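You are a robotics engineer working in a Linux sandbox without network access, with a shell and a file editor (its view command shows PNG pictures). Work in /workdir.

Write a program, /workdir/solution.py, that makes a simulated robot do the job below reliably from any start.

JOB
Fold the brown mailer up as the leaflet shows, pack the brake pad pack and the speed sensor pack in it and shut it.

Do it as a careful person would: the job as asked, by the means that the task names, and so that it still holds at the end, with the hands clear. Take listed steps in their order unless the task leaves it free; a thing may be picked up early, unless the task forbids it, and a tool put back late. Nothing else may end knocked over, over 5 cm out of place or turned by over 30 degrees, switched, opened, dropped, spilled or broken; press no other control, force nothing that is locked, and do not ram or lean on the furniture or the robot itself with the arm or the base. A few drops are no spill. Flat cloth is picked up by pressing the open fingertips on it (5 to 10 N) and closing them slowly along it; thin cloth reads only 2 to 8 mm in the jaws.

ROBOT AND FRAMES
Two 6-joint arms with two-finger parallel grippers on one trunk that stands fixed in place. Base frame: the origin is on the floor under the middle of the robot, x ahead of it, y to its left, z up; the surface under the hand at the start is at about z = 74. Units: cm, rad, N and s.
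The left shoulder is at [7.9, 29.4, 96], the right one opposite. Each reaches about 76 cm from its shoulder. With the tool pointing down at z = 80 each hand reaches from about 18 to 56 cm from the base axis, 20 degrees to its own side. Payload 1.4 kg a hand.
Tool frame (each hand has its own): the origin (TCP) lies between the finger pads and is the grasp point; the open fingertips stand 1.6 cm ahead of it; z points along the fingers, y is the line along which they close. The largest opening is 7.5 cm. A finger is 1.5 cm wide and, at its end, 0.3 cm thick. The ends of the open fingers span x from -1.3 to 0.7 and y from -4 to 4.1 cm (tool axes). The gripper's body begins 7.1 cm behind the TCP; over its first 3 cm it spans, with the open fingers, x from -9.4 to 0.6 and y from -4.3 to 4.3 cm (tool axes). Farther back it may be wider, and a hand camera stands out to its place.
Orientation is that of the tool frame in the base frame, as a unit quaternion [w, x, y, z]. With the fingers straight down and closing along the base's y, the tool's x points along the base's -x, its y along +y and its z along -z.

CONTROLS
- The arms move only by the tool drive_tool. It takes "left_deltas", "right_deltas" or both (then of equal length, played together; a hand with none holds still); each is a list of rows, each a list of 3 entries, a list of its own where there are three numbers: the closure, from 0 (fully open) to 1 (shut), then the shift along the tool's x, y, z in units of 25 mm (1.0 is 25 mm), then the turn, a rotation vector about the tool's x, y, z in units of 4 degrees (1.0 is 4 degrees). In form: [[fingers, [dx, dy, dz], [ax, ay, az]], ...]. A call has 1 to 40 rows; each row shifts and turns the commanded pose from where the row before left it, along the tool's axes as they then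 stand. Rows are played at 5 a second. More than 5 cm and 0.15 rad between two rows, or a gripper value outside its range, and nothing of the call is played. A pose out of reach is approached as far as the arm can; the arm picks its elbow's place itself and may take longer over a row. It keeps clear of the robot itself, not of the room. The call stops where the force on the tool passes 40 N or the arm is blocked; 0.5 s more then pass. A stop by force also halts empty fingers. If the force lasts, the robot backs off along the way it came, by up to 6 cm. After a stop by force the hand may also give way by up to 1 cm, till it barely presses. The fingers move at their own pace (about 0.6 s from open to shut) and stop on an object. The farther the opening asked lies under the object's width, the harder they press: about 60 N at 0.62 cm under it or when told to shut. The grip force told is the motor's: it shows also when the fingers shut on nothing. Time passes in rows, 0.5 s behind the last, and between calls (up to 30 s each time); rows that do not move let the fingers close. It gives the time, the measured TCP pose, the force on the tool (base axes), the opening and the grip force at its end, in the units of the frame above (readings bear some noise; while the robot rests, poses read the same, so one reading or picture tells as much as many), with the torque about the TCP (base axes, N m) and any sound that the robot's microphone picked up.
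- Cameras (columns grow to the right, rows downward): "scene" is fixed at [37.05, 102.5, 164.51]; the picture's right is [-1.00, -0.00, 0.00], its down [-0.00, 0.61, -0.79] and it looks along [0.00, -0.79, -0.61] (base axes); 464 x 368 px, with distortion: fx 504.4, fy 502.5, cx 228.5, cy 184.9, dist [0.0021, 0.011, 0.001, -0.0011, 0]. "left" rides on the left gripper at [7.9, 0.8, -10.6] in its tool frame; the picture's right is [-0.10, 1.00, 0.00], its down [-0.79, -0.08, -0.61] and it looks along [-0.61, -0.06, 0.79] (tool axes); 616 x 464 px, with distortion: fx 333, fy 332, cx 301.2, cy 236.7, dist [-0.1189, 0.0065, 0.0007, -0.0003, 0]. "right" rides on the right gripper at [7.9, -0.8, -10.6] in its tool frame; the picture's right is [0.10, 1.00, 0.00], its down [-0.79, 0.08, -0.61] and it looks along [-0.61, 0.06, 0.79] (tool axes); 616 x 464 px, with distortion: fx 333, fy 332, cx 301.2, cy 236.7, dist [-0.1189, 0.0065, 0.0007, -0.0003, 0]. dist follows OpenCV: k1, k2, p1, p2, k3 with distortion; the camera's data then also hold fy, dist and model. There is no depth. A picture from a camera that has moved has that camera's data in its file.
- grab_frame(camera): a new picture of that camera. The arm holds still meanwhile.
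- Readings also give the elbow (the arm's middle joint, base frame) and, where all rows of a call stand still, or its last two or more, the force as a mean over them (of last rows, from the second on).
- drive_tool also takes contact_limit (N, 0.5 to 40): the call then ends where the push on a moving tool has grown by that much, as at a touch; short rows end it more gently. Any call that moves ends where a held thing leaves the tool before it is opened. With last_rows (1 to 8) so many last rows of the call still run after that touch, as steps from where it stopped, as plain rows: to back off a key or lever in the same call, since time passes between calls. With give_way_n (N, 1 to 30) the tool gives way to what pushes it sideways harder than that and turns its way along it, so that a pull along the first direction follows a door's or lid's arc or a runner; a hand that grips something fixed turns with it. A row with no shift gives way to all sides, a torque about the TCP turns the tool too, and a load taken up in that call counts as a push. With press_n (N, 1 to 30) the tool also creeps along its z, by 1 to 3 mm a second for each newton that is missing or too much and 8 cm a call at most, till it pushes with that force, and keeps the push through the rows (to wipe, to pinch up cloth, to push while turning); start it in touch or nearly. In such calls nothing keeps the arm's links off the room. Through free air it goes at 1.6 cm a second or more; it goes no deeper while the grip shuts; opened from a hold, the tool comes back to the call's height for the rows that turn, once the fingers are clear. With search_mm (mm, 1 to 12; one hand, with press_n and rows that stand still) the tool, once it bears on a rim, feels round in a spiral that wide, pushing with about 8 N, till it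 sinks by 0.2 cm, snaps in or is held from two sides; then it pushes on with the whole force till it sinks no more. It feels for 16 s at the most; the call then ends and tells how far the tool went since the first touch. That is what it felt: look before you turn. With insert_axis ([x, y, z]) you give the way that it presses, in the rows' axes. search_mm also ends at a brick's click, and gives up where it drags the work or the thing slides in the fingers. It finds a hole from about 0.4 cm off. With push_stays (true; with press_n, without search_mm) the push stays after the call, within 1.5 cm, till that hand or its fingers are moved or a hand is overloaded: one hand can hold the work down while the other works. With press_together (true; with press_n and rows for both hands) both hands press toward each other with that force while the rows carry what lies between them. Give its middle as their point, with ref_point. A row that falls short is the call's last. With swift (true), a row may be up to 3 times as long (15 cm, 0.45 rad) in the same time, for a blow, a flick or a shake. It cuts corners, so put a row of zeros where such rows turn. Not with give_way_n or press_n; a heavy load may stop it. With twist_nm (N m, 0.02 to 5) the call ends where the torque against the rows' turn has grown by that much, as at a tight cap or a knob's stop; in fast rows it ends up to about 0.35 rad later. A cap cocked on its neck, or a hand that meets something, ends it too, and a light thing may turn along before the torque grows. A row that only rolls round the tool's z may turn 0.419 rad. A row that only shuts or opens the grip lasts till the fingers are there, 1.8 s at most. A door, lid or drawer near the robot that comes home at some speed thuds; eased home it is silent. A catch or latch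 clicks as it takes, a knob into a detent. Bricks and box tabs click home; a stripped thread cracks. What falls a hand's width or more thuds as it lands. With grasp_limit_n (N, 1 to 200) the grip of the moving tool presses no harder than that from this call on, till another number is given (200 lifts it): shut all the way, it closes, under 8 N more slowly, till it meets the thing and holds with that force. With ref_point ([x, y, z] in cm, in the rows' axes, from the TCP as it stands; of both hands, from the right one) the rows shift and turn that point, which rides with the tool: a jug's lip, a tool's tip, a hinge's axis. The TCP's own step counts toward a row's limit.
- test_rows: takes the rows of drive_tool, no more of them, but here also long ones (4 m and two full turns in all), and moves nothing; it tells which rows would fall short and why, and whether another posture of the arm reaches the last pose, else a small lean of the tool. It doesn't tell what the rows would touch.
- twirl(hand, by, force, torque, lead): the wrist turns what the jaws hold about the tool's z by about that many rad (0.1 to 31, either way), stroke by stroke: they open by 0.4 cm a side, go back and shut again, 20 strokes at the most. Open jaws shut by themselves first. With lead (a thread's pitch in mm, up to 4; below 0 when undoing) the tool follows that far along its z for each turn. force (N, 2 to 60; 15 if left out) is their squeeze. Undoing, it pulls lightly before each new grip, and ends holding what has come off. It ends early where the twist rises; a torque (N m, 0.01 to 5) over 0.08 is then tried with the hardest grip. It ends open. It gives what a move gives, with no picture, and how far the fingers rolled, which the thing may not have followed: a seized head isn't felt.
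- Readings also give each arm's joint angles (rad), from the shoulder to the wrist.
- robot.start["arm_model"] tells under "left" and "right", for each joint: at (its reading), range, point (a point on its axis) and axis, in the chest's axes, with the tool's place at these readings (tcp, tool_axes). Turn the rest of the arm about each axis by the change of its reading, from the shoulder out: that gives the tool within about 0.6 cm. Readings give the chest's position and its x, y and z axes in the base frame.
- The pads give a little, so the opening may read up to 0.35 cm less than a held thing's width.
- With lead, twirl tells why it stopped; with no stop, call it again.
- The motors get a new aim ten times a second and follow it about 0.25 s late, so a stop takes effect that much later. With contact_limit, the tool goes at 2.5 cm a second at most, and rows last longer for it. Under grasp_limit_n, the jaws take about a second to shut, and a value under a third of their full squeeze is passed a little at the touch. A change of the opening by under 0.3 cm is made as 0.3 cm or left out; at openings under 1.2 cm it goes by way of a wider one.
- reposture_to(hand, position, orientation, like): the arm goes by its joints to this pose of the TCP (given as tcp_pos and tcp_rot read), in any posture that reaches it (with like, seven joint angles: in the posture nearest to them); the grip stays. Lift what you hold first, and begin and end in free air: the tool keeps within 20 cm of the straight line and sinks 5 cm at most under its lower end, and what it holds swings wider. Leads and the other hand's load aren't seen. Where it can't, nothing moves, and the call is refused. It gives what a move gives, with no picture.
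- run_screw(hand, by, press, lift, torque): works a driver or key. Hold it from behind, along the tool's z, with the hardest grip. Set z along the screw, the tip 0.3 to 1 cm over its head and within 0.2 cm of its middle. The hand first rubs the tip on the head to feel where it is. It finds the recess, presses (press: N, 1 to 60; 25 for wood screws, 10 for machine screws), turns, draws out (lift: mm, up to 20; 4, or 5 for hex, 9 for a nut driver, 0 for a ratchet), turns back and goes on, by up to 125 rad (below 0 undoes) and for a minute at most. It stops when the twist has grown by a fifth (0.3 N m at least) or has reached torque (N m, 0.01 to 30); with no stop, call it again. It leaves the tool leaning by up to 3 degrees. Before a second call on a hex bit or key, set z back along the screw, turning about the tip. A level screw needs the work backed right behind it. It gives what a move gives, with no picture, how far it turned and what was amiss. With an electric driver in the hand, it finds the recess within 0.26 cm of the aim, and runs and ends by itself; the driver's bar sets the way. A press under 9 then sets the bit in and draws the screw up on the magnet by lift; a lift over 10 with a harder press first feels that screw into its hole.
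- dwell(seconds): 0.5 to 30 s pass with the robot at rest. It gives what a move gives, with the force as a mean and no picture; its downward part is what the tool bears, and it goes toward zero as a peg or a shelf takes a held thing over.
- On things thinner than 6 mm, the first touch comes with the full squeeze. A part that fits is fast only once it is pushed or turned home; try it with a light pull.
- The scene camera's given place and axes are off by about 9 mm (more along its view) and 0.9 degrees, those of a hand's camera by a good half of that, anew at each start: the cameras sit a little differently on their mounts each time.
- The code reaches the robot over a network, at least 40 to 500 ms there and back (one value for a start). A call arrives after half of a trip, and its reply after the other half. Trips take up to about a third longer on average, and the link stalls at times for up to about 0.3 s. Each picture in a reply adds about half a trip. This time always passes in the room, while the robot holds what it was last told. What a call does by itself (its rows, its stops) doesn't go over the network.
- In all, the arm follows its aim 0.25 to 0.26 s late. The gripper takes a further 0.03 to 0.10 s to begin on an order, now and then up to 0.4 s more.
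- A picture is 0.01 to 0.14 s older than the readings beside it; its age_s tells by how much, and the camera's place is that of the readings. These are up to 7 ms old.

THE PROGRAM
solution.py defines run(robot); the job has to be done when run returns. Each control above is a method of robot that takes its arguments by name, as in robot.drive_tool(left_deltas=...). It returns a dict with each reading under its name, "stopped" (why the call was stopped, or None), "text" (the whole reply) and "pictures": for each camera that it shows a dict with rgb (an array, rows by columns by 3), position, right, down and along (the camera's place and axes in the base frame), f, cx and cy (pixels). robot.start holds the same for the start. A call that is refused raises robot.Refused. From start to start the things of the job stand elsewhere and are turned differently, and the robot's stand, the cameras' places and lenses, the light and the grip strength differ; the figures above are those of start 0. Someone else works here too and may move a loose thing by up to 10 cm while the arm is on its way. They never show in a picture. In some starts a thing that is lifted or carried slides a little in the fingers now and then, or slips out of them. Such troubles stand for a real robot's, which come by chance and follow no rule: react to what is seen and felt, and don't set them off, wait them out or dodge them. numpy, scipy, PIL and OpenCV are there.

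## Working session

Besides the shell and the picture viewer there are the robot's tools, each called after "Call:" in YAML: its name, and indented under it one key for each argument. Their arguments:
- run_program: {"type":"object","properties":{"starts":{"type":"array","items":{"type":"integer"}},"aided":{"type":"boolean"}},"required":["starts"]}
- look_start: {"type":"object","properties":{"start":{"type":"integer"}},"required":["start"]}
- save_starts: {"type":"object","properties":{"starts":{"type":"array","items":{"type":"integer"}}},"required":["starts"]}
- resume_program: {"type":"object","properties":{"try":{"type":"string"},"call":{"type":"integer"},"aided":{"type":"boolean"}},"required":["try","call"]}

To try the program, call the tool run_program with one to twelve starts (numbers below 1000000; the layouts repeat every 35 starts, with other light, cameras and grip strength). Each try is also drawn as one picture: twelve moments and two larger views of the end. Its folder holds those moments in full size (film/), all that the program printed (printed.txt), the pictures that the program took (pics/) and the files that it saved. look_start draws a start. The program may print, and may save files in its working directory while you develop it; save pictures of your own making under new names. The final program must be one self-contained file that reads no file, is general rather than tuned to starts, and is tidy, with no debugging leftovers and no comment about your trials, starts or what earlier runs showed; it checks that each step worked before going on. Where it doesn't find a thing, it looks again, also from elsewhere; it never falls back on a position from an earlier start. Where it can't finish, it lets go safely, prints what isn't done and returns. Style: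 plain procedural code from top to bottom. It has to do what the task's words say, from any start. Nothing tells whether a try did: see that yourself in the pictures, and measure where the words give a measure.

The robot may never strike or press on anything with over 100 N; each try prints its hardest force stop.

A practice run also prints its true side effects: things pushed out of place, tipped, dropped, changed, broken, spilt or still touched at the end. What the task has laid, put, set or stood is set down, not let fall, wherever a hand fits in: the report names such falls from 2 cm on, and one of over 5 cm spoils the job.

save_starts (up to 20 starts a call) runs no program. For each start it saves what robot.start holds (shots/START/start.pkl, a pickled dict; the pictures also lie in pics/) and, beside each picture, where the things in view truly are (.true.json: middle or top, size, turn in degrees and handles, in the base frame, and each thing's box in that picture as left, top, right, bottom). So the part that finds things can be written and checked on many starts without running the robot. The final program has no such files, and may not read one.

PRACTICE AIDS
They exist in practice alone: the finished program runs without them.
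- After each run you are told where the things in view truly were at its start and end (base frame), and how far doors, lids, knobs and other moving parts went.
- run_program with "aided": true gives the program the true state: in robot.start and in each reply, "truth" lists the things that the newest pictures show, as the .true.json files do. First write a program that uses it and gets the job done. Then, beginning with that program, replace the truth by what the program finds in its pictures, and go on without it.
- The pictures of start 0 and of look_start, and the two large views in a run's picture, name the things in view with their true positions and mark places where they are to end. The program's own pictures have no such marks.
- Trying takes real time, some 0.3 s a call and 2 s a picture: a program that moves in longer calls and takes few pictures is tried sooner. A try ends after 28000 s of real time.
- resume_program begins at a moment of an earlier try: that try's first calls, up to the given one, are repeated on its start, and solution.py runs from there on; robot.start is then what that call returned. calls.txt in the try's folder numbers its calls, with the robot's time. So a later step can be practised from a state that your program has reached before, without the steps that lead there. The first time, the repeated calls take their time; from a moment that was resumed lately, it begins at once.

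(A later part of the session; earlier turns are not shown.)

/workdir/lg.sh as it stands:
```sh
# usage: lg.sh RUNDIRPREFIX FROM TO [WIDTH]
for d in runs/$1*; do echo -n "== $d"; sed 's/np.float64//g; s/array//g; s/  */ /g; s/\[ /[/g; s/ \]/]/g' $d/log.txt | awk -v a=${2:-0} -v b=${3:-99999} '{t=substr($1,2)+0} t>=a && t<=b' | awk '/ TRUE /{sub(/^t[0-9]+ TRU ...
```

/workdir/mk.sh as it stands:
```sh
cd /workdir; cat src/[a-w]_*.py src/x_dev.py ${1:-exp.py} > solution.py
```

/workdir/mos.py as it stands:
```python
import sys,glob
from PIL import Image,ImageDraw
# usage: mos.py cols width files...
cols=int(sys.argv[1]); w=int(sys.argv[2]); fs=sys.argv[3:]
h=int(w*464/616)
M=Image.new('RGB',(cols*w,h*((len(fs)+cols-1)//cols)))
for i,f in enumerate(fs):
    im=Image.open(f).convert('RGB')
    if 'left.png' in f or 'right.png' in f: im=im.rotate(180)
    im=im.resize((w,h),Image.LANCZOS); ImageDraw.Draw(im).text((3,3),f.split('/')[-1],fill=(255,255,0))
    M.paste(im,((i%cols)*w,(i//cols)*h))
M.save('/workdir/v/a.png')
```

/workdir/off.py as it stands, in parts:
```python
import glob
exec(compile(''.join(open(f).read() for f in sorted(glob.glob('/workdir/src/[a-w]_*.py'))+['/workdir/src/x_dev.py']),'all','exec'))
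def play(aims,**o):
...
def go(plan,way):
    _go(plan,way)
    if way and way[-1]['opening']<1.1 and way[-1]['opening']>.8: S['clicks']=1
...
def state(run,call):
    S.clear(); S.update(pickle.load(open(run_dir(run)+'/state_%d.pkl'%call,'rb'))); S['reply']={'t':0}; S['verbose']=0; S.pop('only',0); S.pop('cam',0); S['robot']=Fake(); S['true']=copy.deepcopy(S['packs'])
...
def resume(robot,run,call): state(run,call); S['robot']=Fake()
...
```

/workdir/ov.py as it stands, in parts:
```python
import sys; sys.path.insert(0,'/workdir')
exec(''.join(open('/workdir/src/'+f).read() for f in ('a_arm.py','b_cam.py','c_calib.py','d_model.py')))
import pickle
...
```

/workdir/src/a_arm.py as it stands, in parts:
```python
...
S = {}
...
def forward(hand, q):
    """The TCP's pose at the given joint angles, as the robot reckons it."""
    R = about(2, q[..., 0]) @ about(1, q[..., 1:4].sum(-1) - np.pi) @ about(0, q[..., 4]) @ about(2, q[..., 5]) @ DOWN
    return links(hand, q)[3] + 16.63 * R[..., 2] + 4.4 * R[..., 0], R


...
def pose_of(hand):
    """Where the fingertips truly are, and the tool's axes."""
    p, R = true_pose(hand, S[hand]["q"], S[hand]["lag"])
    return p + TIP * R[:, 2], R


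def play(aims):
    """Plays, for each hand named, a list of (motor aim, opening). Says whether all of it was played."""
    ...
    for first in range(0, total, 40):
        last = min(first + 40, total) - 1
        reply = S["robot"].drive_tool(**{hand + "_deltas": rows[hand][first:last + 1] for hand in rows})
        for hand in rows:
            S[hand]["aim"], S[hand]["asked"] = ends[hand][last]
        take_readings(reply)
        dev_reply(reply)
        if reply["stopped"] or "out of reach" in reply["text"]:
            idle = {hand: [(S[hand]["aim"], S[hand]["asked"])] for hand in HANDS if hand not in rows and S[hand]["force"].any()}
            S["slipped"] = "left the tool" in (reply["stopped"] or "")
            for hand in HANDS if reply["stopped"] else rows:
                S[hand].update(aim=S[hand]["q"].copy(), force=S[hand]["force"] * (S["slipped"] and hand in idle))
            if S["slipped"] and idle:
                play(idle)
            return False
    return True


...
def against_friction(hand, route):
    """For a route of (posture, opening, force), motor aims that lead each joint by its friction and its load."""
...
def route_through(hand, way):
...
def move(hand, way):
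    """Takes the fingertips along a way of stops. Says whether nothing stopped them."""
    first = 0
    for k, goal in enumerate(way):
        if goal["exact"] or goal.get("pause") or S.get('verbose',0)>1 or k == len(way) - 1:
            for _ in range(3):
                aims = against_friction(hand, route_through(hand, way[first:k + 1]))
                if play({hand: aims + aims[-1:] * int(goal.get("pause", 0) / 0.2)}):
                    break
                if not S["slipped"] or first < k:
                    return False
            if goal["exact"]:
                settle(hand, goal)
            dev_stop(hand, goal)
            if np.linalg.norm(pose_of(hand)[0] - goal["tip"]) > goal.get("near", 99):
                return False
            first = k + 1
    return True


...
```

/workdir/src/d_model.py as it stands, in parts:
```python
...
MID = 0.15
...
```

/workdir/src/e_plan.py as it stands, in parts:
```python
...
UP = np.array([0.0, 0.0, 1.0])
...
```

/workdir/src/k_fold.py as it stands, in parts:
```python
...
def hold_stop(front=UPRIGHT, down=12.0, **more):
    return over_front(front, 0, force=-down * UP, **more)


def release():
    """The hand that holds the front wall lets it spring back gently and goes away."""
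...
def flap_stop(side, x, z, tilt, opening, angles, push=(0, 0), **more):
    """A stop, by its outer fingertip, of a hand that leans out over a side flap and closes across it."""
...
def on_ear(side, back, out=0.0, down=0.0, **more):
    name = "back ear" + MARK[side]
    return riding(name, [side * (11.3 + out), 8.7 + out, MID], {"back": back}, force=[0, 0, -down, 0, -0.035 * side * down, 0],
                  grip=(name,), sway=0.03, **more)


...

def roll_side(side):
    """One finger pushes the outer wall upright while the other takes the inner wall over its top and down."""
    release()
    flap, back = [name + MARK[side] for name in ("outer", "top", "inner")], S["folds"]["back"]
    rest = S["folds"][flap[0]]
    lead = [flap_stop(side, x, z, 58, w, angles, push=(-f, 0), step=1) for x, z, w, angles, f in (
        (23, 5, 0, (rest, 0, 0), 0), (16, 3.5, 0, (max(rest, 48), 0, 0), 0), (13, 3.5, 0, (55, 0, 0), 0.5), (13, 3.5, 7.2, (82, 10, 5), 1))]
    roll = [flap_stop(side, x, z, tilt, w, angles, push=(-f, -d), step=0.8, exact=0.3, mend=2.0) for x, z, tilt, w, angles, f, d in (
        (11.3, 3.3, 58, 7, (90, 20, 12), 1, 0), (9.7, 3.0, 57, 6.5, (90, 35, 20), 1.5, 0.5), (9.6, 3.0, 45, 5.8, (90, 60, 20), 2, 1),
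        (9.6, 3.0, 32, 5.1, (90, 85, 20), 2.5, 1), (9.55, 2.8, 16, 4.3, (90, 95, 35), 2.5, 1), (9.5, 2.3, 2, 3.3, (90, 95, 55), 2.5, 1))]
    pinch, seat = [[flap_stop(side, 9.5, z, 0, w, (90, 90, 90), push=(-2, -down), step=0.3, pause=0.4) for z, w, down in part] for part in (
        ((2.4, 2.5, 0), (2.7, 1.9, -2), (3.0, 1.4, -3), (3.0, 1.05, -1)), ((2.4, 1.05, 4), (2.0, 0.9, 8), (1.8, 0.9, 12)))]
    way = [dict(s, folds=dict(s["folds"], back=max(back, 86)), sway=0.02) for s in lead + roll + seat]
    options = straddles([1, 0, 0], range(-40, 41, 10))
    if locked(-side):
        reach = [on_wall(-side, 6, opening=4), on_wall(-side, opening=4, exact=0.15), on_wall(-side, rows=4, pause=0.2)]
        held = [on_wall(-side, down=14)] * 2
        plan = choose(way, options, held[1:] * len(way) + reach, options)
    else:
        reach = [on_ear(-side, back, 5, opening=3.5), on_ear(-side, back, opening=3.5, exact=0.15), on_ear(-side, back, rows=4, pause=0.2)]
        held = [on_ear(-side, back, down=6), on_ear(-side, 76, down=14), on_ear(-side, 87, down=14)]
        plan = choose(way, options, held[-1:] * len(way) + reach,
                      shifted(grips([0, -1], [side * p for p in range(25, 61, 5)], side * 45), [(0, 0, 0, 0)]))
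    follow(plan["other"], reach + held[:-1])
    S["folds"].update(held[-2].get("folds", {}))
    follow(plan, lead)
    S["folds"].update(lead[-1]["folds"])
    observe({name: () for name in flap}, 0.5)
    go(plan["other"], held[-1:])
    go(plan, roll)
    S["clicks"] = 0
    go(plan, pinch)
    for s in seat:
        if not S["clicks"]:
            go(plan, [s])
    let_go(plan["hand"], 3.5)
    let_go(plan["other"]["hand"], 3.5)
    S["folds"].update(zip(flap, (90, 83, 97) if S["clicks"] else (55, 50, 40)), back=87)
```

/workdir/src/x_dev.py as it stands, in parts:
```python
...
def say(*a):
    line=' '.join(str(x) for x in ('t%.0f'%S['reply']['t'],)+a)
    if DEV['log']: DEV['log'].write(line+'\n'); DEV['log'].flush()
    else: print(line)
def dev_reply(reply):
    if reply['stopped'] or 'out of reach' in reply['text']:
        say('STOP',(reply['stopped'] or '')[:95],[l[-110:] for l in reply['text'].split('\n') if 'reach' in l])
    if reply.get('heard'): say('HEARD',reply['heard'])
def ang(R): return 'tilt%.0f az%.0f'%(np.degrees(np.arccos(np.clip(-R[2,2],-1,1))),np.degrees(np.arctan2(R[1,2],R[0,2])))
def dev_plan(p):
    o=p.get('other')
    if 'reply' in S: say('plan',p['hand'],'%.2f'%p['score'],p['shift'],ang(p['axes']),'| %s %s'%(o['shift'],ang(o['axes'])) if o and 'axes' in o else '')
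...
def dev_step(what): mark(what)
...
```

Call:
resume_program:
  try: "074_start0"
  call: 346
  aided: true

```text
start 0: the program ran to its end; ended at 792 s after 103 calls; force stops 0; side effects: none; picture: runs/076_start0/film.png
truly, at the start (base frame, cm): brown mailer middle [40.3, 8.5, 74.1], turned 168.0 degrees; brake pad pack middle [36.1, 30.3, 74.8], turned 172.0 degrees; brown mailer inside top [40.3, 8.1, 74.3], turned 168.0 degrees; speed sensor pack middle [41.0, -34.0, 74.8], turned -33.0 degrees; brown mailer lid middle [36.9, -8.1, 74.1], turned to -0.0 degrees (shut 90.0, open 0.0); brown mailer right lid wing middle [26.8, -6.1, 74.1], turned to 0.0 degrees (shut 90.0, open 0.0); brown mailer tuck flap middle [35.3, -16.0, 74.1], turned to -0.0 degrees (shut 90.0, open 0.0); brown mailer back wall middle [38.6, 0.1, 74.1], turned to -0.0 degrees (shut 90.0, open 0.0); brown mailer right front ear middle [30.8, 19.0, 74.1], turned to -0.0 degrees (shut 90.0, open 0.0); brown mailer right back ear middle [27.4, 2.5, 74.1], turned to 0.0 degrees (shut 90.0, open 0.0); brown mailer front wall middle [42.1, 16.8, 74.1], turned to 0.0 degrees (shut 90.0, open 0.0); brown mailer left lid wing middle [47.0, -10.3, 74.1], turned to 0.0 degrees (shut 90.0, open 0.0); brown mailer right outer wall middle [28.3, 10.9, 74.1], turned to -0.0 degrees (shut 90.0, open 0.0); brown mailer right wall top middle [25.2, 11.6, 74.1], turned to -0.0 degrees (shut 90.0, open 0.0); brown mailer right inner wall middle [22.1, 12.2, 74.1], turned to 0.0 degrees (shut 90.0, open 0.0); brown mailer left back ear middle [49.9, -2.1, 74.1], turned to 0.0 degrees (shut 90.0, open 0.0)
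truly, at the end (base frame, cm): brown mailer middle [39.7, 0.6, 74.1], turned -97.0 degrees; brake pad pack middle [40.2, 41.7, 74.8], turned -161.0 degrees; brown mailer inside top [40.1, 0.6, 74.3], turned -97.0 degrees; speed sensor pack middle [39.8, -42.1, 74.8], turned -21.0 degrees; brown mailer right wall top middle [38.6, -8.3, 80.1], turned to 69.6 degrees (shut 90.0, open 0.0); brown mailer left front ear middle [37.5, 9.9, 77.1], turned to 92.2 degrees (shut 90.0, open 0.0); brown mailer right front ear middle [35.3, -7.9, 77.1], turned to 89.5 degrees (shut 90.0, open 0.0); brown mailer right inner wall middle [38.6, -7.9, 77.3], turned to 108.7 degrees (shut 90.0, open 0.0); brown mailer right outer wall middle [38.6, -8.6, 77.1], turned to 89.8 degrees (shut 90.0, open 0.0); brown mailer left outer wall middle [41.2, 12.1, 76.0], turned to 38.7 degrees (shut 90.0, open 0.0); brown mailer left wall top middle [41.5, 14.6, 78.0], turned to 3.5 degrees (shut 90.0, open 0.0); brown mailer left back ear middle [44.1, 9.1, 77.0], turned to 91.9 degrees (shut 90.0, open 0.0); brown mailer right back ear middle [41.8, -8.7, 77.0], turned to 89.5 degrees (shut 90.0, open 0.0); brown mailer right lid wing middle [44.5, -10.4, 85.5], turned to 0.0 degrees (shut 90.0, open 0.0); brown mailer left inner wall middle [41.8, 16.9, 80.2], turned to 1.1 degrees (shut 90.0, open 0.0); brown mailer front wall middle [33.9, 1.3, 77.0], turned to 86.0 degrees (shut 90.0, open 0.0)
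truly, parts that move: brown mailer lid turns from 90 (shut) to 0 (open) degrees: -0 at the start, -0.2 to -0 on the way, -0.2 at the end; brown mailer right lid wing turns from 90 (shut) to 0 (open) degrees: 0 at the start, -0.6 to 2.4 on the way, 0 at the end; brown mailer tuck flap turns from 90 (shut) to 0 (open) degrees: -0 at the start, -0 to 0.2 on the way, 0.2 at the end; brown mailer back wall turns from 90 (shut) to 0 (open) degrees: -0 at the start, -0 to 87.9 on the way, 87.8 at the end; brown mailer right front ear turns from 90 (shut) to 0 (open) degrees: -0 at the start, -0 to 92.1 on the way, 89.5 at the end; brown mailer right back ear turns from 90 (shut) to 0 (open) degrees: 0 at the start, 0 to 90.6 on the way, 89.5 at the end; brown mailer front wall turns from 90 (shut) to 0 (open) degrees: 0 at the start, 0 to 90 on the way, 86 at the end; brown mailer left lid wing turns from 90 (shut) to 0 (open) degrees: 0 at the start, 0 to 1 on the way, 1 at the end
```

```bash
cd /workdir; sh lg.sh 076 0 9999 200; ls runs/076*/pics | grep right.png | tr '\n' ' '
```

```text
== runs/076_start0
t708 plan right 0.67 [0. 0. 0.] tilt30 az90 | [0. 0. 0.] tilt90 az-35
t713 obs353 lr 0.89 [40.9 -0.6 270.7] err[0.1 0.2 0.] 
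t718 [-8.9 5.3 4.] l tip [-9. 5.2 4.] F [0.9 0.3 -4.9] op 3.5 => [40.9 -0.8 270.7] front=86 back=58 fe+=92 be+=88 outer+?=42 inner+?=2 fe-=92 be-=91 outer-=39 top-=4
t720 [-8.9 5.3 4.] l tip [-8.8 5.5 4.1] F [2.6 4.6 0.2] op 0.19 => [41.1 -1.1 270.7] 
t722 [-8.9 5.3 4.] l tip [-8.8 5.4 4.] F [-0.7 -1.1 7.3] op 0.19 => [41. -1.1 271.3] 
t724 [-8.9 4.2 3.7] l tip [-9.1 3.9 3.4] F [2.4 2.5 10.2] op 0.19 => [41. -1.1 271.3] back=77
t729 obs371 r 0.74 [41.4 -0.6 271.5] err[0.3 0.5 0.2] top+=1/6 
t731 [16. -0. 3.5] r tip [16.1 0.1 3.3] F [3.2 1.5 4.4] op 0.0 => [41. -1.1 271.3] outer+=40 top+=6
t733 [13. -0. 3.5] r tip [13.3 0.1 3.5] F [4. 0.8 5.6] op 0.0 => [41. -1.1 271.3] outer+=47
t735 [11.1 0. 6.6] r tip [11.2 0.1 6.4] F [0.8 5.5 -6.8] op 7.25 => [40. -0.3 265.4] lid?=2 outer+=87 top+=8 inner+=3 be-=97
t735 obs381 r 0.72 [40.2 0.2 265.3] err[0.2 0.4 -0.] be-=94/97 top+=4/8 inner+=0/3 outer+=87/87 
t737 [-8.9 3.5 3.3] l tip [-8.9 2.9 3.] F [2. 3.1 10.3] op 0.19 => [40. -0.3 265.5] back?=87 be+=89 be-=91
t740 [9.4 -0. 6.3] r tip [9.5 0.2 6.3] F [2.6 5.7 -6.1] op 7.22 => [39.7 0. 263.2] lid?=-3 outer+=90 top+=21 inner+=13 be-=93
t745 [7.9 -0. 5.7] r tip [7.9 0. 5.9] F [2.2 2.1 6.2] op 6.67 => [39.7 0.1 263.3] top+=43
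t750 [7.5 0. 5.1] r tip [7.5 0.2 5.] F [3.6 1.8 7.1] op 5.74 => [39.6 0.2 262.8] top+=68
t756 [7.4 -0. 4.4] r tip [7.2 0.1 4.5] F [-3.4 3. -3.6] op 5.08 => [39.6 0.5 262.3] top+=89 inner+=8 be-=95
t761 [7.5 0. 3.4] r tip [7.2 0.1 3.7] F [-0.3 1.8 5.2] op 4.19 => [39.6 0.6 262.4] fe+=90 wing+=2 top+=99 inner+=24
t766 [7.9 -0. 2.4] r tip [7.4 0.3 2.4] F [-7.5 5.7 -2.] op 3.13 => [39.6 0.6 262.5] inner+=49
t769 [8.2 -0. 2.4] r tip [7.7 0.3 2.6] F [6.3 -4.3 -0.9] op 2.39 => [39.6 0.6 262.5] inner+=58
t771 [8.6 0. 2.7] r tip [7.8 0.3 2.8] F [-5.9 3.8 -4.8] op 1.98 => [39.7 0.6 262.6] top+=90 inner+=72
t773 [8.8 0. 3.] r tip [8.1 0.4 2.9] F [-7.5 7.2 -7.] op 1.49 => [39.7 0.6 262.7] top+=75 inner+=95
t775 [9. -0. 3.] r tip [8.4 0.4 3.] F [-7.1 5.8 -4.5] op 1.12 => [39.7 0.6 262.8] top+=69 inner+=106
t778 [9. -0. 2.4] r tip [8.4 0.2 2.8] F [-0.6 0.1 10.6] op 1.12 => [39.7 0.6 262.9] 
t780 [9.1 -0. 2.] r tip [8.5 0.2 2.7] F [-0.5 -2.9 16.6] op 1.05 => [39.7 0.6 262.9] inner+=108
t782 [9.1 -0. 1.8] r tip [8.4 0.3 1.9] F [-0.6 -0.4 16.2] op 1.02 => [39.7 0.6 263.] 
t784 [8.4 0.3 1.9] r tip [8.6 0.7 1.9] F [1.1 -2.2 3.8] op 0.99
t787 [8.5 -3. 7.5] r tip [8.7 -2.6 7.6] F [-4. 5.9 -3.1] op 3.5
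t789 [-9.4 2.9 3.] l tip [-9.3 3.5 3.6] F [0.8 2. -0.5] op 0.19
t792 [-9.1 -2.1 7.1] l tip [-8.7 -1.7 7.6] F [2.4 5.3 -4.3] op 3.5
400_right.png 407_right.png 414_right.png 417_right.png 420_right.png 423_right.png 425_right.png 428_right.png 431_right.png 434_right.png 435_right.png 438_right.png 442_right.png 449_right.png 455_right.png 462_right.png 469_right.png 476_right.png 479_right.png 482_right.png 485_right.png 488_right.png 491_right.png 494_right.png 497_right.png 
```

```bash
cd /workdir; grep -l "HEARD.*click" runs/*/printed.txt; for r in $(grep -l "HEARD.*click" runs/*/printed.txt | tail -3); do echo == $r; grep -B9 -A3 "HEARD.*click" $r | sed 's/pull \[[^]]*\] //; s/  */ /g; s/\[ /[/g; s/ e0\.[0-9]*//' | cut -c1-140; done | head -70
```

```text
runs/058_start0/printed.txt
== runs/058_start0/printed.txt
t656 TRUE [41.14 -1.02 266.62] be-=97 top-=43
t662 TRUE [41.13 -1.25 266.61] back?=89 top-=57 inner-=9
t667 TRUE [41.11 -1.32 266.51] top-=75 inner-=7
t672 TRUE [41.13 -1.38 266.57] fe-=96 be-=94 top-=96 inner-=16
t674 STOP stopped in row 4 (left hand): the held thing left the tool; the commanded p []
t680 TRUE [41.13 -1.41 266.56] fe-=93 top-=99 inner-=50
t681 TRUE [41.07 -1.45 266.48] be-=92 inner-=59
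t683 TRUE [41.03 -1.49 266.39] fe-=90 be-=90 top-=88 inner-=76
t686 STOP stopped in row 5 (left hand): the held thing left the tool; the commanded p []
t686 HEARD click, click
t688 TRUE [40.96 -1.4 266.78] top-=80 inner-=99
t690 TRUE [40.97 -1.4 266.82] 
t692 TRUE [41. -1.36 266.82] 
```

```bash
cd /workdir; grep -i -l "click" runs/*/printed.txt runs/*/calls.txt; for r in 056 057 058; do echo == $r;  sed 's/pull \[[^]]*\] //; s/  */ /g; s/\[ /[/g; s/ e0\.[0-9]*//' runs/${r}*/printed.txt | grep "top[+-]=\|inner[+-]=\|HEARD\|STOP" | tail -24 | cut -c1-120; done
```

```text
runs/055_start0/printed.txt
runs/058_start0/printed.txt
== 056
== 057
t606 STOP ["ached as far as the arm can: row 4 (row 4: the arm would meet the robot's body; short by 0.3 cm and 0.122 ra
== 058
t625 TRUE carried [40.82 -0.08 268.7 ] front?=88 back?=88 fe+=90 be+=90 outer+=90 top+=82 inner+=98 fe-=98 be-=88 outer-
t646 TRUE lead [40.8 -0.7 268.03] front=88 back?=88 lid?=2 fe+=90 be+=90 outer+=90 top+=82 inner+=98 fe-=98 be-=90 outer
t652 TRUE [40.86 -0.65 267.92] top-=28 inner-=11
t656 TRUE [41.14 -1.02 266.62] be-=97 top-=43
t662 TRUE [41.13 -1.25 266.61] back?=89 top-=57 inner-=9
t667 TRUE [41.11 -1.32 266.51] top-=75 inner-=7
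t672 TRUE [41.13 -1.38 266.57] fe-=96 be-=94 top-=96 inner-=16
t674 STOP stopped in row 4 (left hand): the held thing left the tool; the commanded p []
t680 TRUE [41.13 -1.41 266.56] fe-=93 top-=99 inner-=50
t681 TRUE [41.07 -1.45 266.48] be-=92 inner-=59
t683 TRUE [41.03 -1.49 266.39] fe-=90 be-=90 top-=88 inner-=76
t686 STOP stopped in row 5 (left hand): the held thing left the tool; the commanded p []
t686 HEARD click, click
t688 TRUE [40.96 -1.4 266.78] top-=80 inner-=99
t712 TRUE free [40.91 -1.41 267.44] front=89 back=89 fe+=90 be+?=90 outer+=90 top+=83 inner+=97 fe-=90 be-=90 outer-=90 
```

```bash
cd /workdir; sed 's/pull \[[^]]*\] //; s/  */ /g; s/\[ /[/g; s/ e0\.[0-9]*//' runs/055*/printed.txt | grep -i -B22 -A6 "click" | cut -c1-130 | tail -34; python3 mos.py 3 426 runs/076*/pics/4{49,62,76,82,88,97}_right.png
```

```text
t567 TRUE a [40.33 0.28 264.7 ] front?=87 back=87 fe+=91 be+=90 outer+=90 top+=99 inner+=49 fe-=98 be-=98 outer-=46
t567 r tip [7.23 0.13 2.66] F [-4.07 1.86 1.6 ] op 3.16
t567 MARK a call 371
t569 TRUE [40.33 0.29 264.64] inner+=59
t569 3N r tip [7.49 0.12 2.62] F [7.07 -5.22 1.8 ] op 2.39
t572 STOP stopped in row 6 (right hand): the held thing left the tool; the commanded pose is now the measured one []
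t573 TRUE [40.38 0.29 264.54] top+=85 inner+=80
t573 10N r tip [7.71 0.04 2.78] F [-4.25 5.06 -7.4 ] op 1.83
t575 TRUE [40.38 0.33 264.28] base=3 back=90 lid?=3 top+=76 inner+=95
t575 10N r tip [7.89 0.24 3.36] F [-6.77 6.45 -7. ] op 1.46
t578 STOP stopped in row 6 (right hand): the held thing left the tool; the commanded pose is now the measured one []
t580 TRUE [40.44 0.28 264.49] top+=69 inner+=109
t580 0N r tip [8.2 0.2 3.24] F [-2.98 1.95 -0.8 ] op 1.05
t582 TRUE [40.45 0.28 264.54] back=88
t582 3N r tip [8.16 0.23 2.36] F [-0.08 -0.21 6.1 ] op 1.08
t584 EXTRA {'heard': 'click, click'}
t584 SOUND heard: click, click
t584 TRUE [40.36 -0.01 264.59] front?=88 top+=81 inner+=99
t584 4N r tip [8.55 -0.41 1.17] F [-1.51 1.28 6.6 ] op 0.93
t584 MARK b call 385
t586 TRUE [41.48 -1.01 271.71] lid?=3 be-=91
t589 TRUE [42.23 -1.4 276.05] base=2 be-=87
t604 TRUE free [44.32 -1.23 275.95] front=88 back?=89 lid?=-2 fe+=90 be+=90 outer+=90 top+=82 inner+=98 fe-=98 be-=88 outer-=44
```

View /workdir/v/a.png

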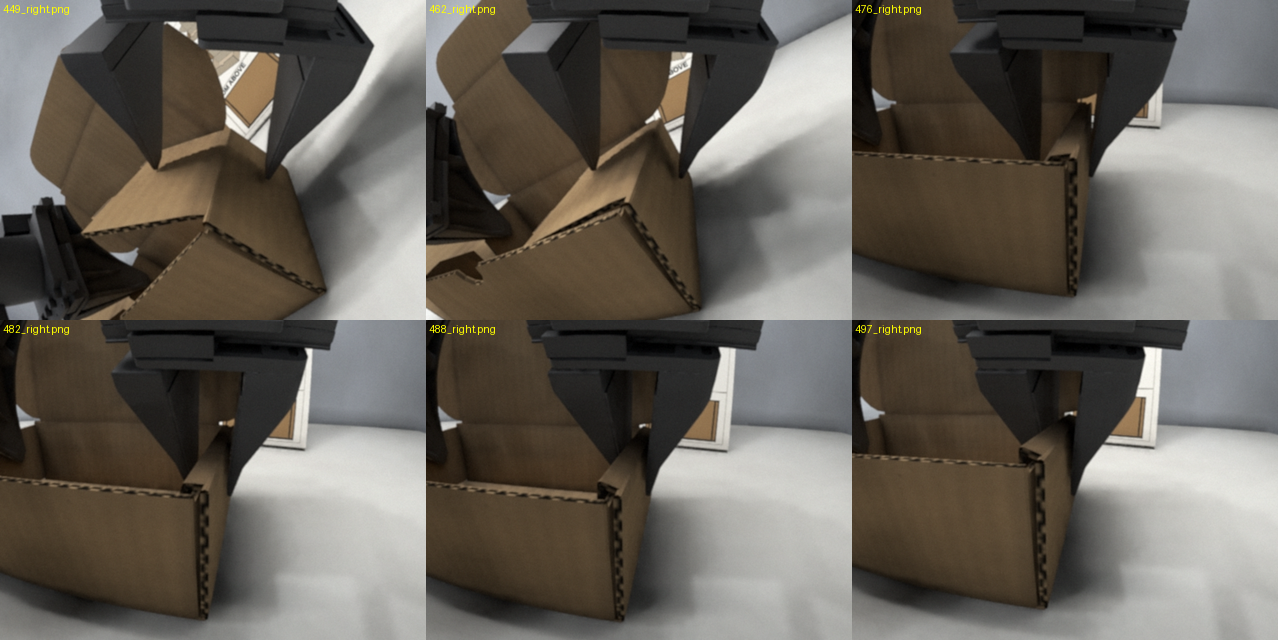

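```bash
cd /workdir; python3 - <<'EOF'
def sub(f,*pairs):
    s=open('src/'+f).read()
    for a,b in pairs:
        assert s.count(a)==1,(f,a,s.count(a))
        s=s.replace(a,b)
    open('src/'+f,'w').write(s)
open('sub.py','w').write('''def sub(f,*pairs):
    s=open('/workdir/src/'+f).read()
    for a,b in pairs:
        assert s.count(a)==1,(f,a,s.count(a))
        s=s.replace(a,b)
    open('/workdir/src/'+f,'w').write(s)
def cut(f,a,b,new):
    s=open('/workdir/src/'+f).read()
    i=s.index(a); j=s.index(b,i) if b else len(s)
    open('/workdir/src/'+f,'w').write(s[:i]+new+s[j:])
''')
exec(open('sub.py').read())
sub('a_arm.py',('''            idle = {hand: [(S[hand]["aim"], S[hand]["asked"])] for hand in HANDS if hand not in rows and S[hand]["force"].any()}
''','''            idle = {hand: [(q, S[hand]["asked"]) for q in np.linspace(S[hand]["q"], S[hand]["aim"], 6)[1:]]
                    for hand in HANDS if hand not in rows and S[hand]["force"].any()}
'''))
sub('x_dev.py',('''[l[-110:] for l in reply['text'].split('\\n') if 'reach' in l])
''','''[l[-110:] for l in reply['text'].split('\\n') if 'reach' in l] or '')
        if 'blocked' in (reply['stopped'] or ''):
            for h in HANDS: say('  lag',h,(100*(S[h]['aim']-S[h]['q'])).round(),forward(h,S[h]['aim'])[0]-forward(h,S[h]['q'])[0],np.array(reply[h+'_wrist_force']))
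'''),("(reply['stopped'] or '')[:95]","(reply['stopped'] or '').split(';')[0][11:90]"))
sub('k_fold.py',('[side * (11.3 + out), 8.7 + out, MID], {"back": back}, force=[0, 0, -down, 0, -0.035 * side * down, 0]','[side * (11.2 + out), 7.9 + out, MID], {"back": back}, force=[0, 0, -down, 0, -0.07 * side * down, 0]'),
 ('on_ear(-side, back, 5, opening=3.5), on_ear(-side, back, opening=3.5, exact=0.15)','on_ear(-side, back, 5.5, opening=3), on_ear(-side, back, opening=3, exact=0.15)'))
cut('k_fold.py','    pinch, seat = [[','    way = [dict(s, folds','''    pinch = [squeezing(side, z, w, down) for z, w, down in ((2.4, 2.5, 0), (2.7, 1.9, -2), (3.0, 1.4, -3), (3.0, 1.05, -1))]
    seat = seating(side, 0.8)
''')
sub('k_fold.py',('''    for s in seat:
        if not S["clicks"]:
            go(plan, [s])
''','''    dev_step("pinched")
    for width in (0.8, 0.6, 0.3):
        if not S["clicks"]:
            go(plan, seating(side, width))
'''),('def roll_side(side):','''def squeezing(side, z, opening, down=0.0):
    return flap_stop(side, 9.4, z, 0, opening, (90, 85, 95), push=(-1.5, -down), step=0.3, pause=0.4)


def seating(side, width):
    """The rolled wall is pinched low down and pressed, till its tabs reach their slots."""
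    return [squeezing(side, *at) for at in ((2.6, 1.6), (1.5, 1.6, 1), (1.5, width), (1.2, width, 12), (1.4, width, 2), (1.5, 1.6))]


def roll_side(side):'''))
EOF
cat > exp.py <<'EOF'
def run(robot):
    resume(robot,74,346)
    release(); S.update(verbose=3,cam=('scene',))
    try: roll_side(1)
    except Hitch as e: say(e)
EOF
sh mk.sh; cat > t.py <<'EOF'
exec(open('off.py').read())
state(74,346); release(); roll_side(1)
EOF
python3 t.py
```

```text
t8 plan right 0.65 [0. 0. 0.] tilt30 az90 | [0. 0. 0.] tilt90 az-40
```

Call:
resume_program:
  try: "074_start0"
  call: 346
  aided: true

```text
start 0: the program ran to its end; ended at 737 s after 29 calls; force stops 0; side effects: mailer left back ear is still touched; mailer right inner is still touched; picture: runs/077_start0/film.png
truly, at the start (base frame, cm): brown mailer middle [40.3, 8.5, 74.1], turned 168.0 degrees; brake pad pack middle [36.1, 30.3, 74.8], turned 172.0 degrees; brown mailer inside top [40.3, 8.1, 74.3], turned 168.0 degrees; speed sensor pack middle [41.0, -34.0, 74.8], turned -33.0 degrees; brown mailer lid middle [36.9, -8.1, 74.1], turned to -0.0 degrees (shut 90.0, open 0.0); brown mailer right lid wing middle [26.8, -6.1, 74.1], turned to 0.0 degrees (shut 90.0, open 0.0); brown mailer tuck flap middle [35.3, -16.0, 74.1], turned to -0.0 degrees (shut 90.0, open 0.0); brown mailer back wall middle [38.6, 0.1, 74.1], turned to -0.0 degrees (shut 90.0, open 0.0); brown mailer right front ear middle [30.8, 19.0, 74.1], turned to -0.0 degrees (shut 90.0, open 0.0); brown mailer right back ear middle [27.4, 2.5, 74.1], turned to 0.0 degrees (shut 90.0, open 0.0); brown mailer front wall middle [42.1, 16.8, 74.1], turned to 0.0 degrees (shut 90.0, open 0.0); brown mailer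 left lid wing middle [47.0, -10.3, 74.1], turned to 0.0 degrees (shut 90.0, open 0.0); brown mailer right outer wall middle [28.3, 10.9, 74.1], turned to -0.0 degrees (shut 90.0, open 0.0); brown mailer right wall top middle [25.2, 11.6, 74.1], turned to -0.0 degrees (shut 90.0, open 0.0); brown mailer right inner wall middle [22.1, 12.2, 74.1], turned to 0.0 degrees (shut 90.0, open 0.0); brown mailer left back ear middle [49.9, -2.1, 74.1], turned to 0.0 degrees (shut 90.0, open 0.0)
truly, at the end (base frame, cm): brown mailer middle [39.6, 0.6, 74.2], turned -99.0 degrees; brake pad pack middle [40.2, 41.7, 74.8], turned -161.0 degrees; brown mailer inside top [39.9, 0.6, 74.3], turned -99.0 degrees; brown mailer left back ear middle [44.2, 8.9, 77.0], turned to 92.2 degrees (shut 90.0, open 0.0); brown mailer left outer wall middle [41.3, 12.1, 76.0], turned to 38.7 degrees (shut 90.0, open 0.0); brown mailer right wall top middle [38.1, -9.1, 80.3], turned to 8.1 degrees (shut 90.0, open 0.0); brown mailer right inner wall middle [38.1, -8.7, 83.4], turned to 3.6 degrees (shut 90.0, open 0.0); brown mailer left front ear middle [37.6, 9.9, 77.1], turned to 92.2 degrees (shut 90.0, open 0.0); brown mailer left wall top middle [41.7, 14.6, 78.0], turned to 3.5 degrees (shut 90.0, open 0.0); brown mailer right back ear middle [41.5, -8.8, 77.0], turned to 88.9 degrees (shut 90.0, open 0.0); brown mailer right lid wing middle [44.2, -10.5, 85.5], turned to 0.3 degrees (shut 90.0, open 0.0); brown mailer right outer wall middle [38.1, -8.9, 77.1], turned to 85.1 degrees (shut 90.0, open 0.0); brown mailer left inner wall middle [42.0, 16.9, 80.2], turned to 1.1 degrees (shut 90.0, open 0.0); brown mailer right front ear middle [34.9, -7.7, 77.1], turned to 92.1 degrees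 (shut 90.0, open 0.0); brown mailer left lid wing middle [47.3, 9.9, 85.5], turned to 1.0 degrees (shut 90.0, open 0.0); brown mailer back wall middle [45.3, -0.3, 77.1], turned to 86.9 degrees (shut 90.0, open 0.0)
truly, parts that move: brown mailer lid turns from 90 (shut) to 0 (open) degrees: -0 at the start, -0.2 to -0 on the way, -0.2 at the end; brown mailer right lid wing turns from 90 (shut) to 0 (open) degrees: 0 at the start, 0 to 0.3 on the way, 0.3 at the end; brown mailer tuck flap turns from 90 (shut) to 0 (open) degrees: -0 at the start, -0 to 0.2 on the way, 0.2 at the end; brown mailer back wall turns from 90 (shut) to 0 (open) degrees: -0 at the start, -0 to 86.9 on the way, 86.9 at the end; brown mailer right front ear turns from 90 (shut) to 0 (open) degrees: -0 at the start, -0 to 92.1 on the way, 92.1 at the end; brown mailer right back ear turns from 90 (shut) to 0 (open) degrees: 0 at the start, 0 to 88.9 on the way, 88.9 at the end; brown mailer front wall turns from 90 (shut) to 0 (open) degrees: 0 at the start, 0 to 90 on the way, 86 at the end; brown mailer left lid wing turns from 90 (shut) to 0 (open) degrees: 0 at the start, 0 to 1 on the way, 1 at the end
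```

```bash
cd /workdir; sh lg.sh 077 0 9999 200
```

```text
== runs/077_start0
t707 plan right 0.65 [0. 0. 0.] tilt30 az90 | [0. 0. 0.] tilt90 az-40
t713 obs353 lr 0.87 [41. -0.5 270.7] err[0.1 0.3 0.1] 
t718 [-8.9 5. 3.2] l tip [-9. 5.1 3.5] F [5.8 8.3 -3.] op 2.94 => [40.9 -0.8 270.6] front=86 back=58 fe+=92 be+=88 outer+?=42 inner+?=2 fe-=92 be-=91 outer-=39 top-=4
t720 [-8.9 5. 3.2] l tip [-9. 4.7 3.2] F [-3. -4.3 4.8] op 0.19 => [41. -0.8 271.2] 
t722 [-8.9 5. 3.2] l tip [-9.1 4.8 3.1] F [-4.1 -9.8 7.2] op 0.19 => [40.9 -0.7 270.2] 
t723 [-8.9 4.1 2.9] l tip [-9.4 3.6 2.5] F [3.2 3.9 9.8] op 0.22 => [40.9 -0.7 270.2] back=76
t728 obs367 r 0.79 [41.3 -0.2 270.3] err[0.4 0.4 0.2] top+=1/6 
t730 [16. -0. 3.5] r tip [16.1 0.1 3.4] F [3.2 1.3 4.6] op 0.0 => [40.9 -0.7 270.1] outer+=40 top+=6
t732 [13. -0. 3.5] r tip [13.4 0. 3.4] F [6. 1.1 5.6] op 0.0 => [40.9 -0.6 270.] outer+=46
t734 [11.1 0. 6.6] r tip [11.1 0.2 6.6] F [1. 4.6 -6.8] op 7.22 => [39.5 0.6 261.4] outer+=85 top+=8 inner+=4 be-=101
t734 obs374 r 0.80 [39.6 0.9 261.8] err[0. 0.3 0.4] be-=92/101 top+=7/8 inner+=2/4 outer+=85/85 
t737 STOP row 3 (left hand): the arm was blocked 
t737 lag left [1. 4. 7. 21. -2. -10.] [-7. 5.5 -5.2] [-1. 1.2 0.3]
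t737 lag right [2. -3. 2. 1. -2. -1.] [-0.6 0.4 0.5] [0. -0.8 -0.4]
t737 the left hand was held up
```

```bash
cd /workdir; python3 - <<'EOF'
exec(open('sub.py').read())
sub('k_fold.py',('force=[0, 0, -down, 0, -0.07 * side * down, 0]','force=-down * UP'),('for p in range(25, 61, 5)], side * 45)','for p in range(25, 61, 5)], side * 30)'),
('on_ear(-side, 76, down=14), on_ear(-side, 87, down=14)','on_ear(-side, 76, down=12), on_ear(-side, 87, down=12)'))
sub('a_arm.py',('''            for _ in range(3):
                aims = against_friction(hand, route_through(hand, way[first:k + 1]))
                if play({hand: aims + aims[-1:] * int(goal.get("pause", 0) / 0.2)}):
                    break
                if not S["slipped"] or first < k:
                    return False
''','''            for _ in range(3):
                aims = against_friction(hand, route_through(hand, way[first:k + 1]))
                if play({hand: aims + aims[-1:] * int(goal.get("pause", 0) / 0.2)}):
                    break
                first += int(np.argmin([np.linalg.norm(pose_of(hand)[0] - s["tip"]) for s in way[first:k + 1]]))
                if not S["harmless"] or np.linalg.norm(pose_of(hand)[0] - way[first]["tip"]) > 3:
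                    return False
'''),('''            S["slipped"] = "left the tool" in (reply["stopped"] or "")
''','''            S["harmless"] = any(why in (reply["stopped"] or "") for why in ("left the tool", "blocked"))
'''),('(S["slipped"] and hand in idle)','(S["harmless"] and hand in idle)'),('if S["slipped"] and idle:','if S["harmless"] and idle:'))
EOF
sh mk.sh
```

```text
(no output)
```

Call:
resume_program:
  try: "074_start0"
  call: 346
  aided: true

```text
start 0: the program ran to its end; ended at 824 s after 112 calls; force stops 0; side effects: none; picture: runs/078_start0/film.png
truly, at the start (base frame, cm): brown mailer middle [40.3, 8.5, 74.1], turned 168.0 degrees; brake pad pack middle [36.1, 30.3, 74.8], turned 172.0 degrees; brown mailer inside top [40.3, 8.1, 74.3], turned 168.0 degrees; speed sensor pack middle [41.0, -34.0, 74.8], turned -33.0 degrees; brown mailer lid middle [36.9, -8.1, 74.1], turned to -0.0 degrees (shut 90.0, open 0.0); brown mailer right lid wing middle [26.8, -6.1, 74.1], turned to 0.0 degrees (shut 90.0, open 0.0); brown mailer tuck flap middle [35.3, -16.0, 74.1], turned to -0.0 degrees (shut 90.0, open 0.0); brown mailer back wall middle [38.6, 0.1, 74.1], turned to -0.0 degrees (shut 90.0, open 0.0); brown mailer right front ear middle [30.8, 19.0, 74.1], turned to -0.0 degrees (shut 90.0, open 0.0); brown mailer right back ear middle [27.4, 2.5, 74.1], turned to 0.0 degrees (shut 90.0, open 0.0); brown mailer front wall middle [42.1, 16.8, 74.1], turned to 0.0 degrees (shut 90.0, open 0.0); brown mailer left lid wing middle [47.0, -10.3, 74.1], turned to 0.0 degrees (shut 90.0, open 0.0); brown mailer right outer wall middle [28.3, 10.9, 74.1], turned to -0.0 degrees (shut 90.0, open 0.0); brown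 mailer right wall top middle [25.2, 11.6, 74.1], turned to -0.0 degrees (shut 90.0, open 0.0); brown mailer right inner wall middle [22.1, 12.2, 74.1], turned to 0.0 degrees (shut 90.0, open 0.0); brown mailer left back ear middle [49.9, -2.1, 74.1], turned to 0.0 degrees (shut 90.0, open 0.0)
truly, at the end (base frame, cm): brown mailer middle [41.1, 0.9, 74.1], turned -89.0 degrees; brake pad pack middle [40.2, 41.7, 74.8], turned -161.0 degrees; brown mailer inside top [41.5, 0.9, 74.3], turned -89.0 degrees; speed sensor pack middle [39.8, -42.1, 74.8], turned -21.0 degrees; brown mailer left front ear middle [37.6, 9.7, 77.1], turned to 92.1 degrees (shut 90.0, open 0.0); brown mailer right wall top middle [41.4, -8.2, 80.0], turned to 77.4 degrees (shut 90.0, open 0.0); brown mailer right front ear middle [38.0, -8.2, 77.1], turned to 89.5 degrees (shut 90.0, open 0.0); brown mailer left outer wall middle [40.9, 12.5, 76.0], turned to 38.2 degrees (shut 90.0, open 0.0); brown mailer left wall top middle [40.8, 15.0, 78.0], turned to 3.4 degrees (shut 90.0, open 0.0); brown mailer left back ear middle [44.2, 10.0, 77.0], turned to 88.7 degrees (shut 90.0, open 0.0); brown mailer right inner wall middle [41.4, -7.8, 77.2], turned to 101.8 degrees (shut 90.0, open 0.0); brown mailer right outer wall middle [41.4, -8.5, 77.1], turned to 89.6 degrees (shut 90.0, open 0.0); brown mailer left inner wall middle [40.8, 17.4, 80.1], turned to 1.0 degrees (shut 90.0, open 0.0); brown mailer left lid wing middle [47.2, 11.3, 85.5], turned to 0.9 degrees (shut 90.0, open 0.0); brown mailer front wall middle [35.3, 0.7, 77.0], turned to 85.8 degrees (shut 90.0, open 0.0); brown mailer right back ear middle [44.7, -8.1, 77.0], turned to 89.5 degrees (shut 90.0, open 0.0)
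truly, parts that move: brown mailer lid turns from 90 (shut) to 0 (open) degrees: -0 at the start, -0.2 to -0 on the way, -0.2 at the end; brown mailer right lid wing turns from 90 (shut) to 0 (open) degrees: 0 at the start, -1.9 to 64 on the way, 38.2 at the end; brown mailer tuck flap turns from 90 (shut) to 0 (open) degrees: -0 at the start, -0 to 0.2 on the way, 0.2 at the end; brown mailer back wall turns from 90 (shut) to 0 (open) degrees: -0 at the start, -0 to 90.2 on the way, 87.3 at the end; brown mailer right front ear turns from 90 (shut) to 0 (open) degrees: -0 at the start, -0 to 92.1 on the way, 89.5 at the end; brown mailer right back ear turns from 90 (shut) to 0 (open) degrees: 0 at the start, 0 to 90.2 on the way, 89.5 at the end; brown mailer front wall turns from 90 (shut) to 0 (open) degrees: 0 at the start, 0 to 90 on the way, 85.8 at the end; brown mailer left lid wing turns from 90 (shut) to 0 (open) degrees: 0 at the start, 0 to 1 on the way, 0.9 at the end
```

```bash
cd /workdir; sh lg.sh 078 0 9999 200
```

```text
== runs/078_start0
t708 plan right 0.65 [0. 0. 0.] tilt30 az90 | [0. 0. 0.] tilt90 az-40
t713 obs353 lr 0.88 [41. -0.6 270.7] err[0.1 0.3 0.1] 
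t719 [-8.9 5. 3.2] l tip [-9.3 4.9 3.1] F [3.6 7. -3.3] op 2.94 => [40.9 -0.8 270.7] front=86 back=58 fe+=92 be+=88 outer+?=42 inner+?=2 fe-=92 be-=91 outer-=39 top-=4
t721 [-8.9 5. 3.2] l tip [-9.1 4.8 3.] F [1.8 4.3 -1.2] op 0.19 => [41. -0.9 271.3] 
t722 [-8.9 5. 3.2] l tip [-9.1 4.7 2.9] F [-0.7 0. 0.5] op 0.19 => [41. -0.8 271.2] 
t724 [-8.9 4.1 2.9] l tip [-9.1 3.7 2.4] F [2.7 5.2 8.1] op 0.19 => [41. -0.9 271.6] back=76
t728 obs367 r 0.75 [41.4 -0.4 271.5] err[0.3 0.4 -0.1] top+=1/6 
t731 [16. 0. 3.5] r tip [16.1 0.1 3.4] F [1.9 2.5 4.9] op 0.0 => [41. -0.9 271.6] outer+=40 top+=6
t733 [13. 0. 3.5] r tip [13.3 0. 3.5] F [2.9 -0.1 4.5] op 0.0 => [41. -0.9 271.7] outer+=46
t734 [11.1 -0. 6.6] r tip [11.1 0.2 6.5] F [1.3 4.4 -6.7] op 7.22 => [40.1 -0.1 266.2] base=2 lid?=3 outer+=87 top+=8 be-=98
t734 obs374 r 0.67 [40.4 0.5 265.3] err[0.4 0.6 -0.8] be-=92/98 top+=3/8 inner+=0/3 outer+=84/87 
t736 [-8.9 3.6 2.5] l tip [-8.6 2.9 1.9] F [2.7 4.3 6.1] op 0.19 => [40.1 -0.2 266.] back?=87 be+=89 be-=91
t738 [9.4 0. 6.3] r tip [9.7 -0.1 6.3] F [1.4 3.9 -4.5] op 7.22 => [39.2 0.6 260.1] outer+=90 top+=18 inner+=11 be-=96
t740 [7.9 0. 5.7] r tip [8. 0.1 5.8] F [5.5 -4.7 7.3] op 6.51 => [39.1 0.7 259.1] top+=40 inner+=14
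t745 [7.5 -0. 5.1] r tip [7.5 0.3 5.3] F [-0.5 0.3 6.1] op 5.86 => [39.2 0.8 259.2] wing+=-2 top+=62
t750 [7.4 0. 4.4] r tip [7.3 -0.4 4.1] F [-0.8 0.6 6.1] op 5.08 => [39.2 1. 259.4] lid?=-3 top+=93 inner+=11
t754 [7.5 -0. 3.4] r tip [7.5 0.1 3.2] F [-1.9 6.6 -5.5] op 4.12 => [39.5 1.1 261.3] back?=88 wing+=4 top+=99 inner+=33
t759 [7.9 -0. 2.4] r tip [7.6 0. 2.4] F [0.6 -2.1 7.7] op 3.22 => [41. 0.8 269.7] fe+=89 outer+=89 inner+=51 be-=90
t761 STOP row 3 (right hand): the held thing left the tool 
t764 [8.2 0. 2.4] r tip [8. 0.4 2.5] F [-3.4 6.3 -4.3] op 2.39 => [41.1 0.8 270.3] lid?=-7 inner+=62
t766 STOP row 5 (right hand): the held thing left the tool 
t770 [8.5 -0. 2.7] r tip [8. 0.3 3.1] F [0.7 0.7 3.5] op 1.95 => [41. 1. 269.6] top+=70 inner+=109
t771 [8.7 -0. 3.] r tip [8.4 0.4 3.3] F [-4.3 5. -6.3] op 1.4 => [41. 1. 269.8] wing+=60
t773 [8.9 0. 3.] r tip [8.3 0.4 3.3] F [-6.1 4.6 0.1] op 1.12 => [41. 0.9 270.] wing+=63 M414
t775 [8.6 0. 2.6] r tip [8.4 0.4 3.1] F [4. -1.7 6.8] op 1.43 => [41. 0.9 270.2] lid?=-4 wing+=59
t777 [8.6 0. 1.5] r tip [8.3 1. 3.] F [5.1 -5.6 12.9] op 1.43 => [41.1 0.9 271.] 
t780 [9. 0. 1.5] r tip [8.5 1.4 3.] F [0.8 -3.6 10.7] op 1.08 => [41.2 0.9 271.3] lid?=-6 wing+=64 inner+=111
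t783 [9. 0. 1.2] r tip [8.6 1.2 2.8] F [2.7 -1.7 22.7] op 1.08 => [41.2 0.9 271.4] 
t786 [9. 0. 1.4] r tip [8.5 1.4 3.] F [1.8 -2.9 13.1] op 1.08 => [41.2 0.9 271.3] 
t789 [8.6 0. 1.5] r tip [8.3 0.6 2.] F [8.4 -5.3 4.1] op 1.67 => [41.3 0.8 272.1] lid?=-3 outer+=90 top+=71 inner+=101 be-=88
t791 STOP row 5 (right hand): the held thing left the tool 
t794 [8.6 0. 2.6] r tip [8.3 0.1 2.3] F [-3.2 4.6 -7.3] op 1.52 => [41.1 0.9 270.8] lid?=-6
t796 [8.6 0. 1.5] r tip [8.3 0. 1.9] F [1.4 -0.9 8.5] op 1.55 => [41.1 0.9 271.1] inner+=102
t798 [9.1 0. 1.5] r tip [8.6 0.2 1.8] F [-2.7 -0.8 6.8] op 0.96 => [41.1 0.9 271.1] inner+=109
t800 [9.1 0. 1.2] r tip [8.7 -0. 1.7] F [0.4 -0.9 21.] op 0.93 => [41.1 0.9 271.1] 
t802 [9.1 0. 1.4] r tip [8.5 0.3 1.8] F [0.9 -2.3 8.1] op 0.93 => [41.1 0.9 271.1] 
t804 [8.6 0. 1.5] r tip [8.2 0.1 1.7] F [9. -7.1 2.8] op 1.67 => [41.1 0.9 271.1] lid?=-3 top+=75 inner+=104
t806 [8.6 0. 2.6] r tip [8.5 -0.2 2.3] F [1. -1.3 -6.8] op 1.64 => [41.1 0.9 271.1] 
t808 [8.6 0. 1.5] r tip [8.5 0.2 1.8] F [0.5 -2. 5.2] op 1.67 => [41.1 0.9 271.2] 
t810 [9.3 -0. 1.5] r tip [8.6 0.3 1.7] F [-6.4 6. -3.7] op 0.96 => [41.2 0.9 271.4] lid?=-7 top+=77
t812 [9.3 -0. 1.2] r tip [8.6 0.2 1.7] F [3.2 -2.8 18.6] op 0.96 => [41.2 0.9 271.4] 
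t814 [9.3 -0. 1.4] r tip [8.6 0.4 1.8] F [1.2 -0.6 7.8] op 0.96 => [41.2 0.9 271.4] 
t816 [8.6 0. 1.5] r tip [8.3 0.3 1.7] F [9. -6. 3.1] op 1.61 => [41.1 0.9 271.3] lid?=-4 inner+=102
t817 [8.3 0.3 1.7] r tip [8.5 0.2 1.7] F [4.1 -5.6 1.3] op 1.61
t820 [8.4 -3. 7.3] r tip [8.1 -2.5 7.6] F [-4.9 7.5 -3.] op 3.5
t821 [-10.2 2.9 1.9] l tip [-10. 3.3 2.3] F [1.1 2.6 -0.1] op 0.22
t824 [-9.8 -1.7 6.5] l tip [-9.3 -1.7 6.8] F [2.5 7. -3.6] op 3.5
```

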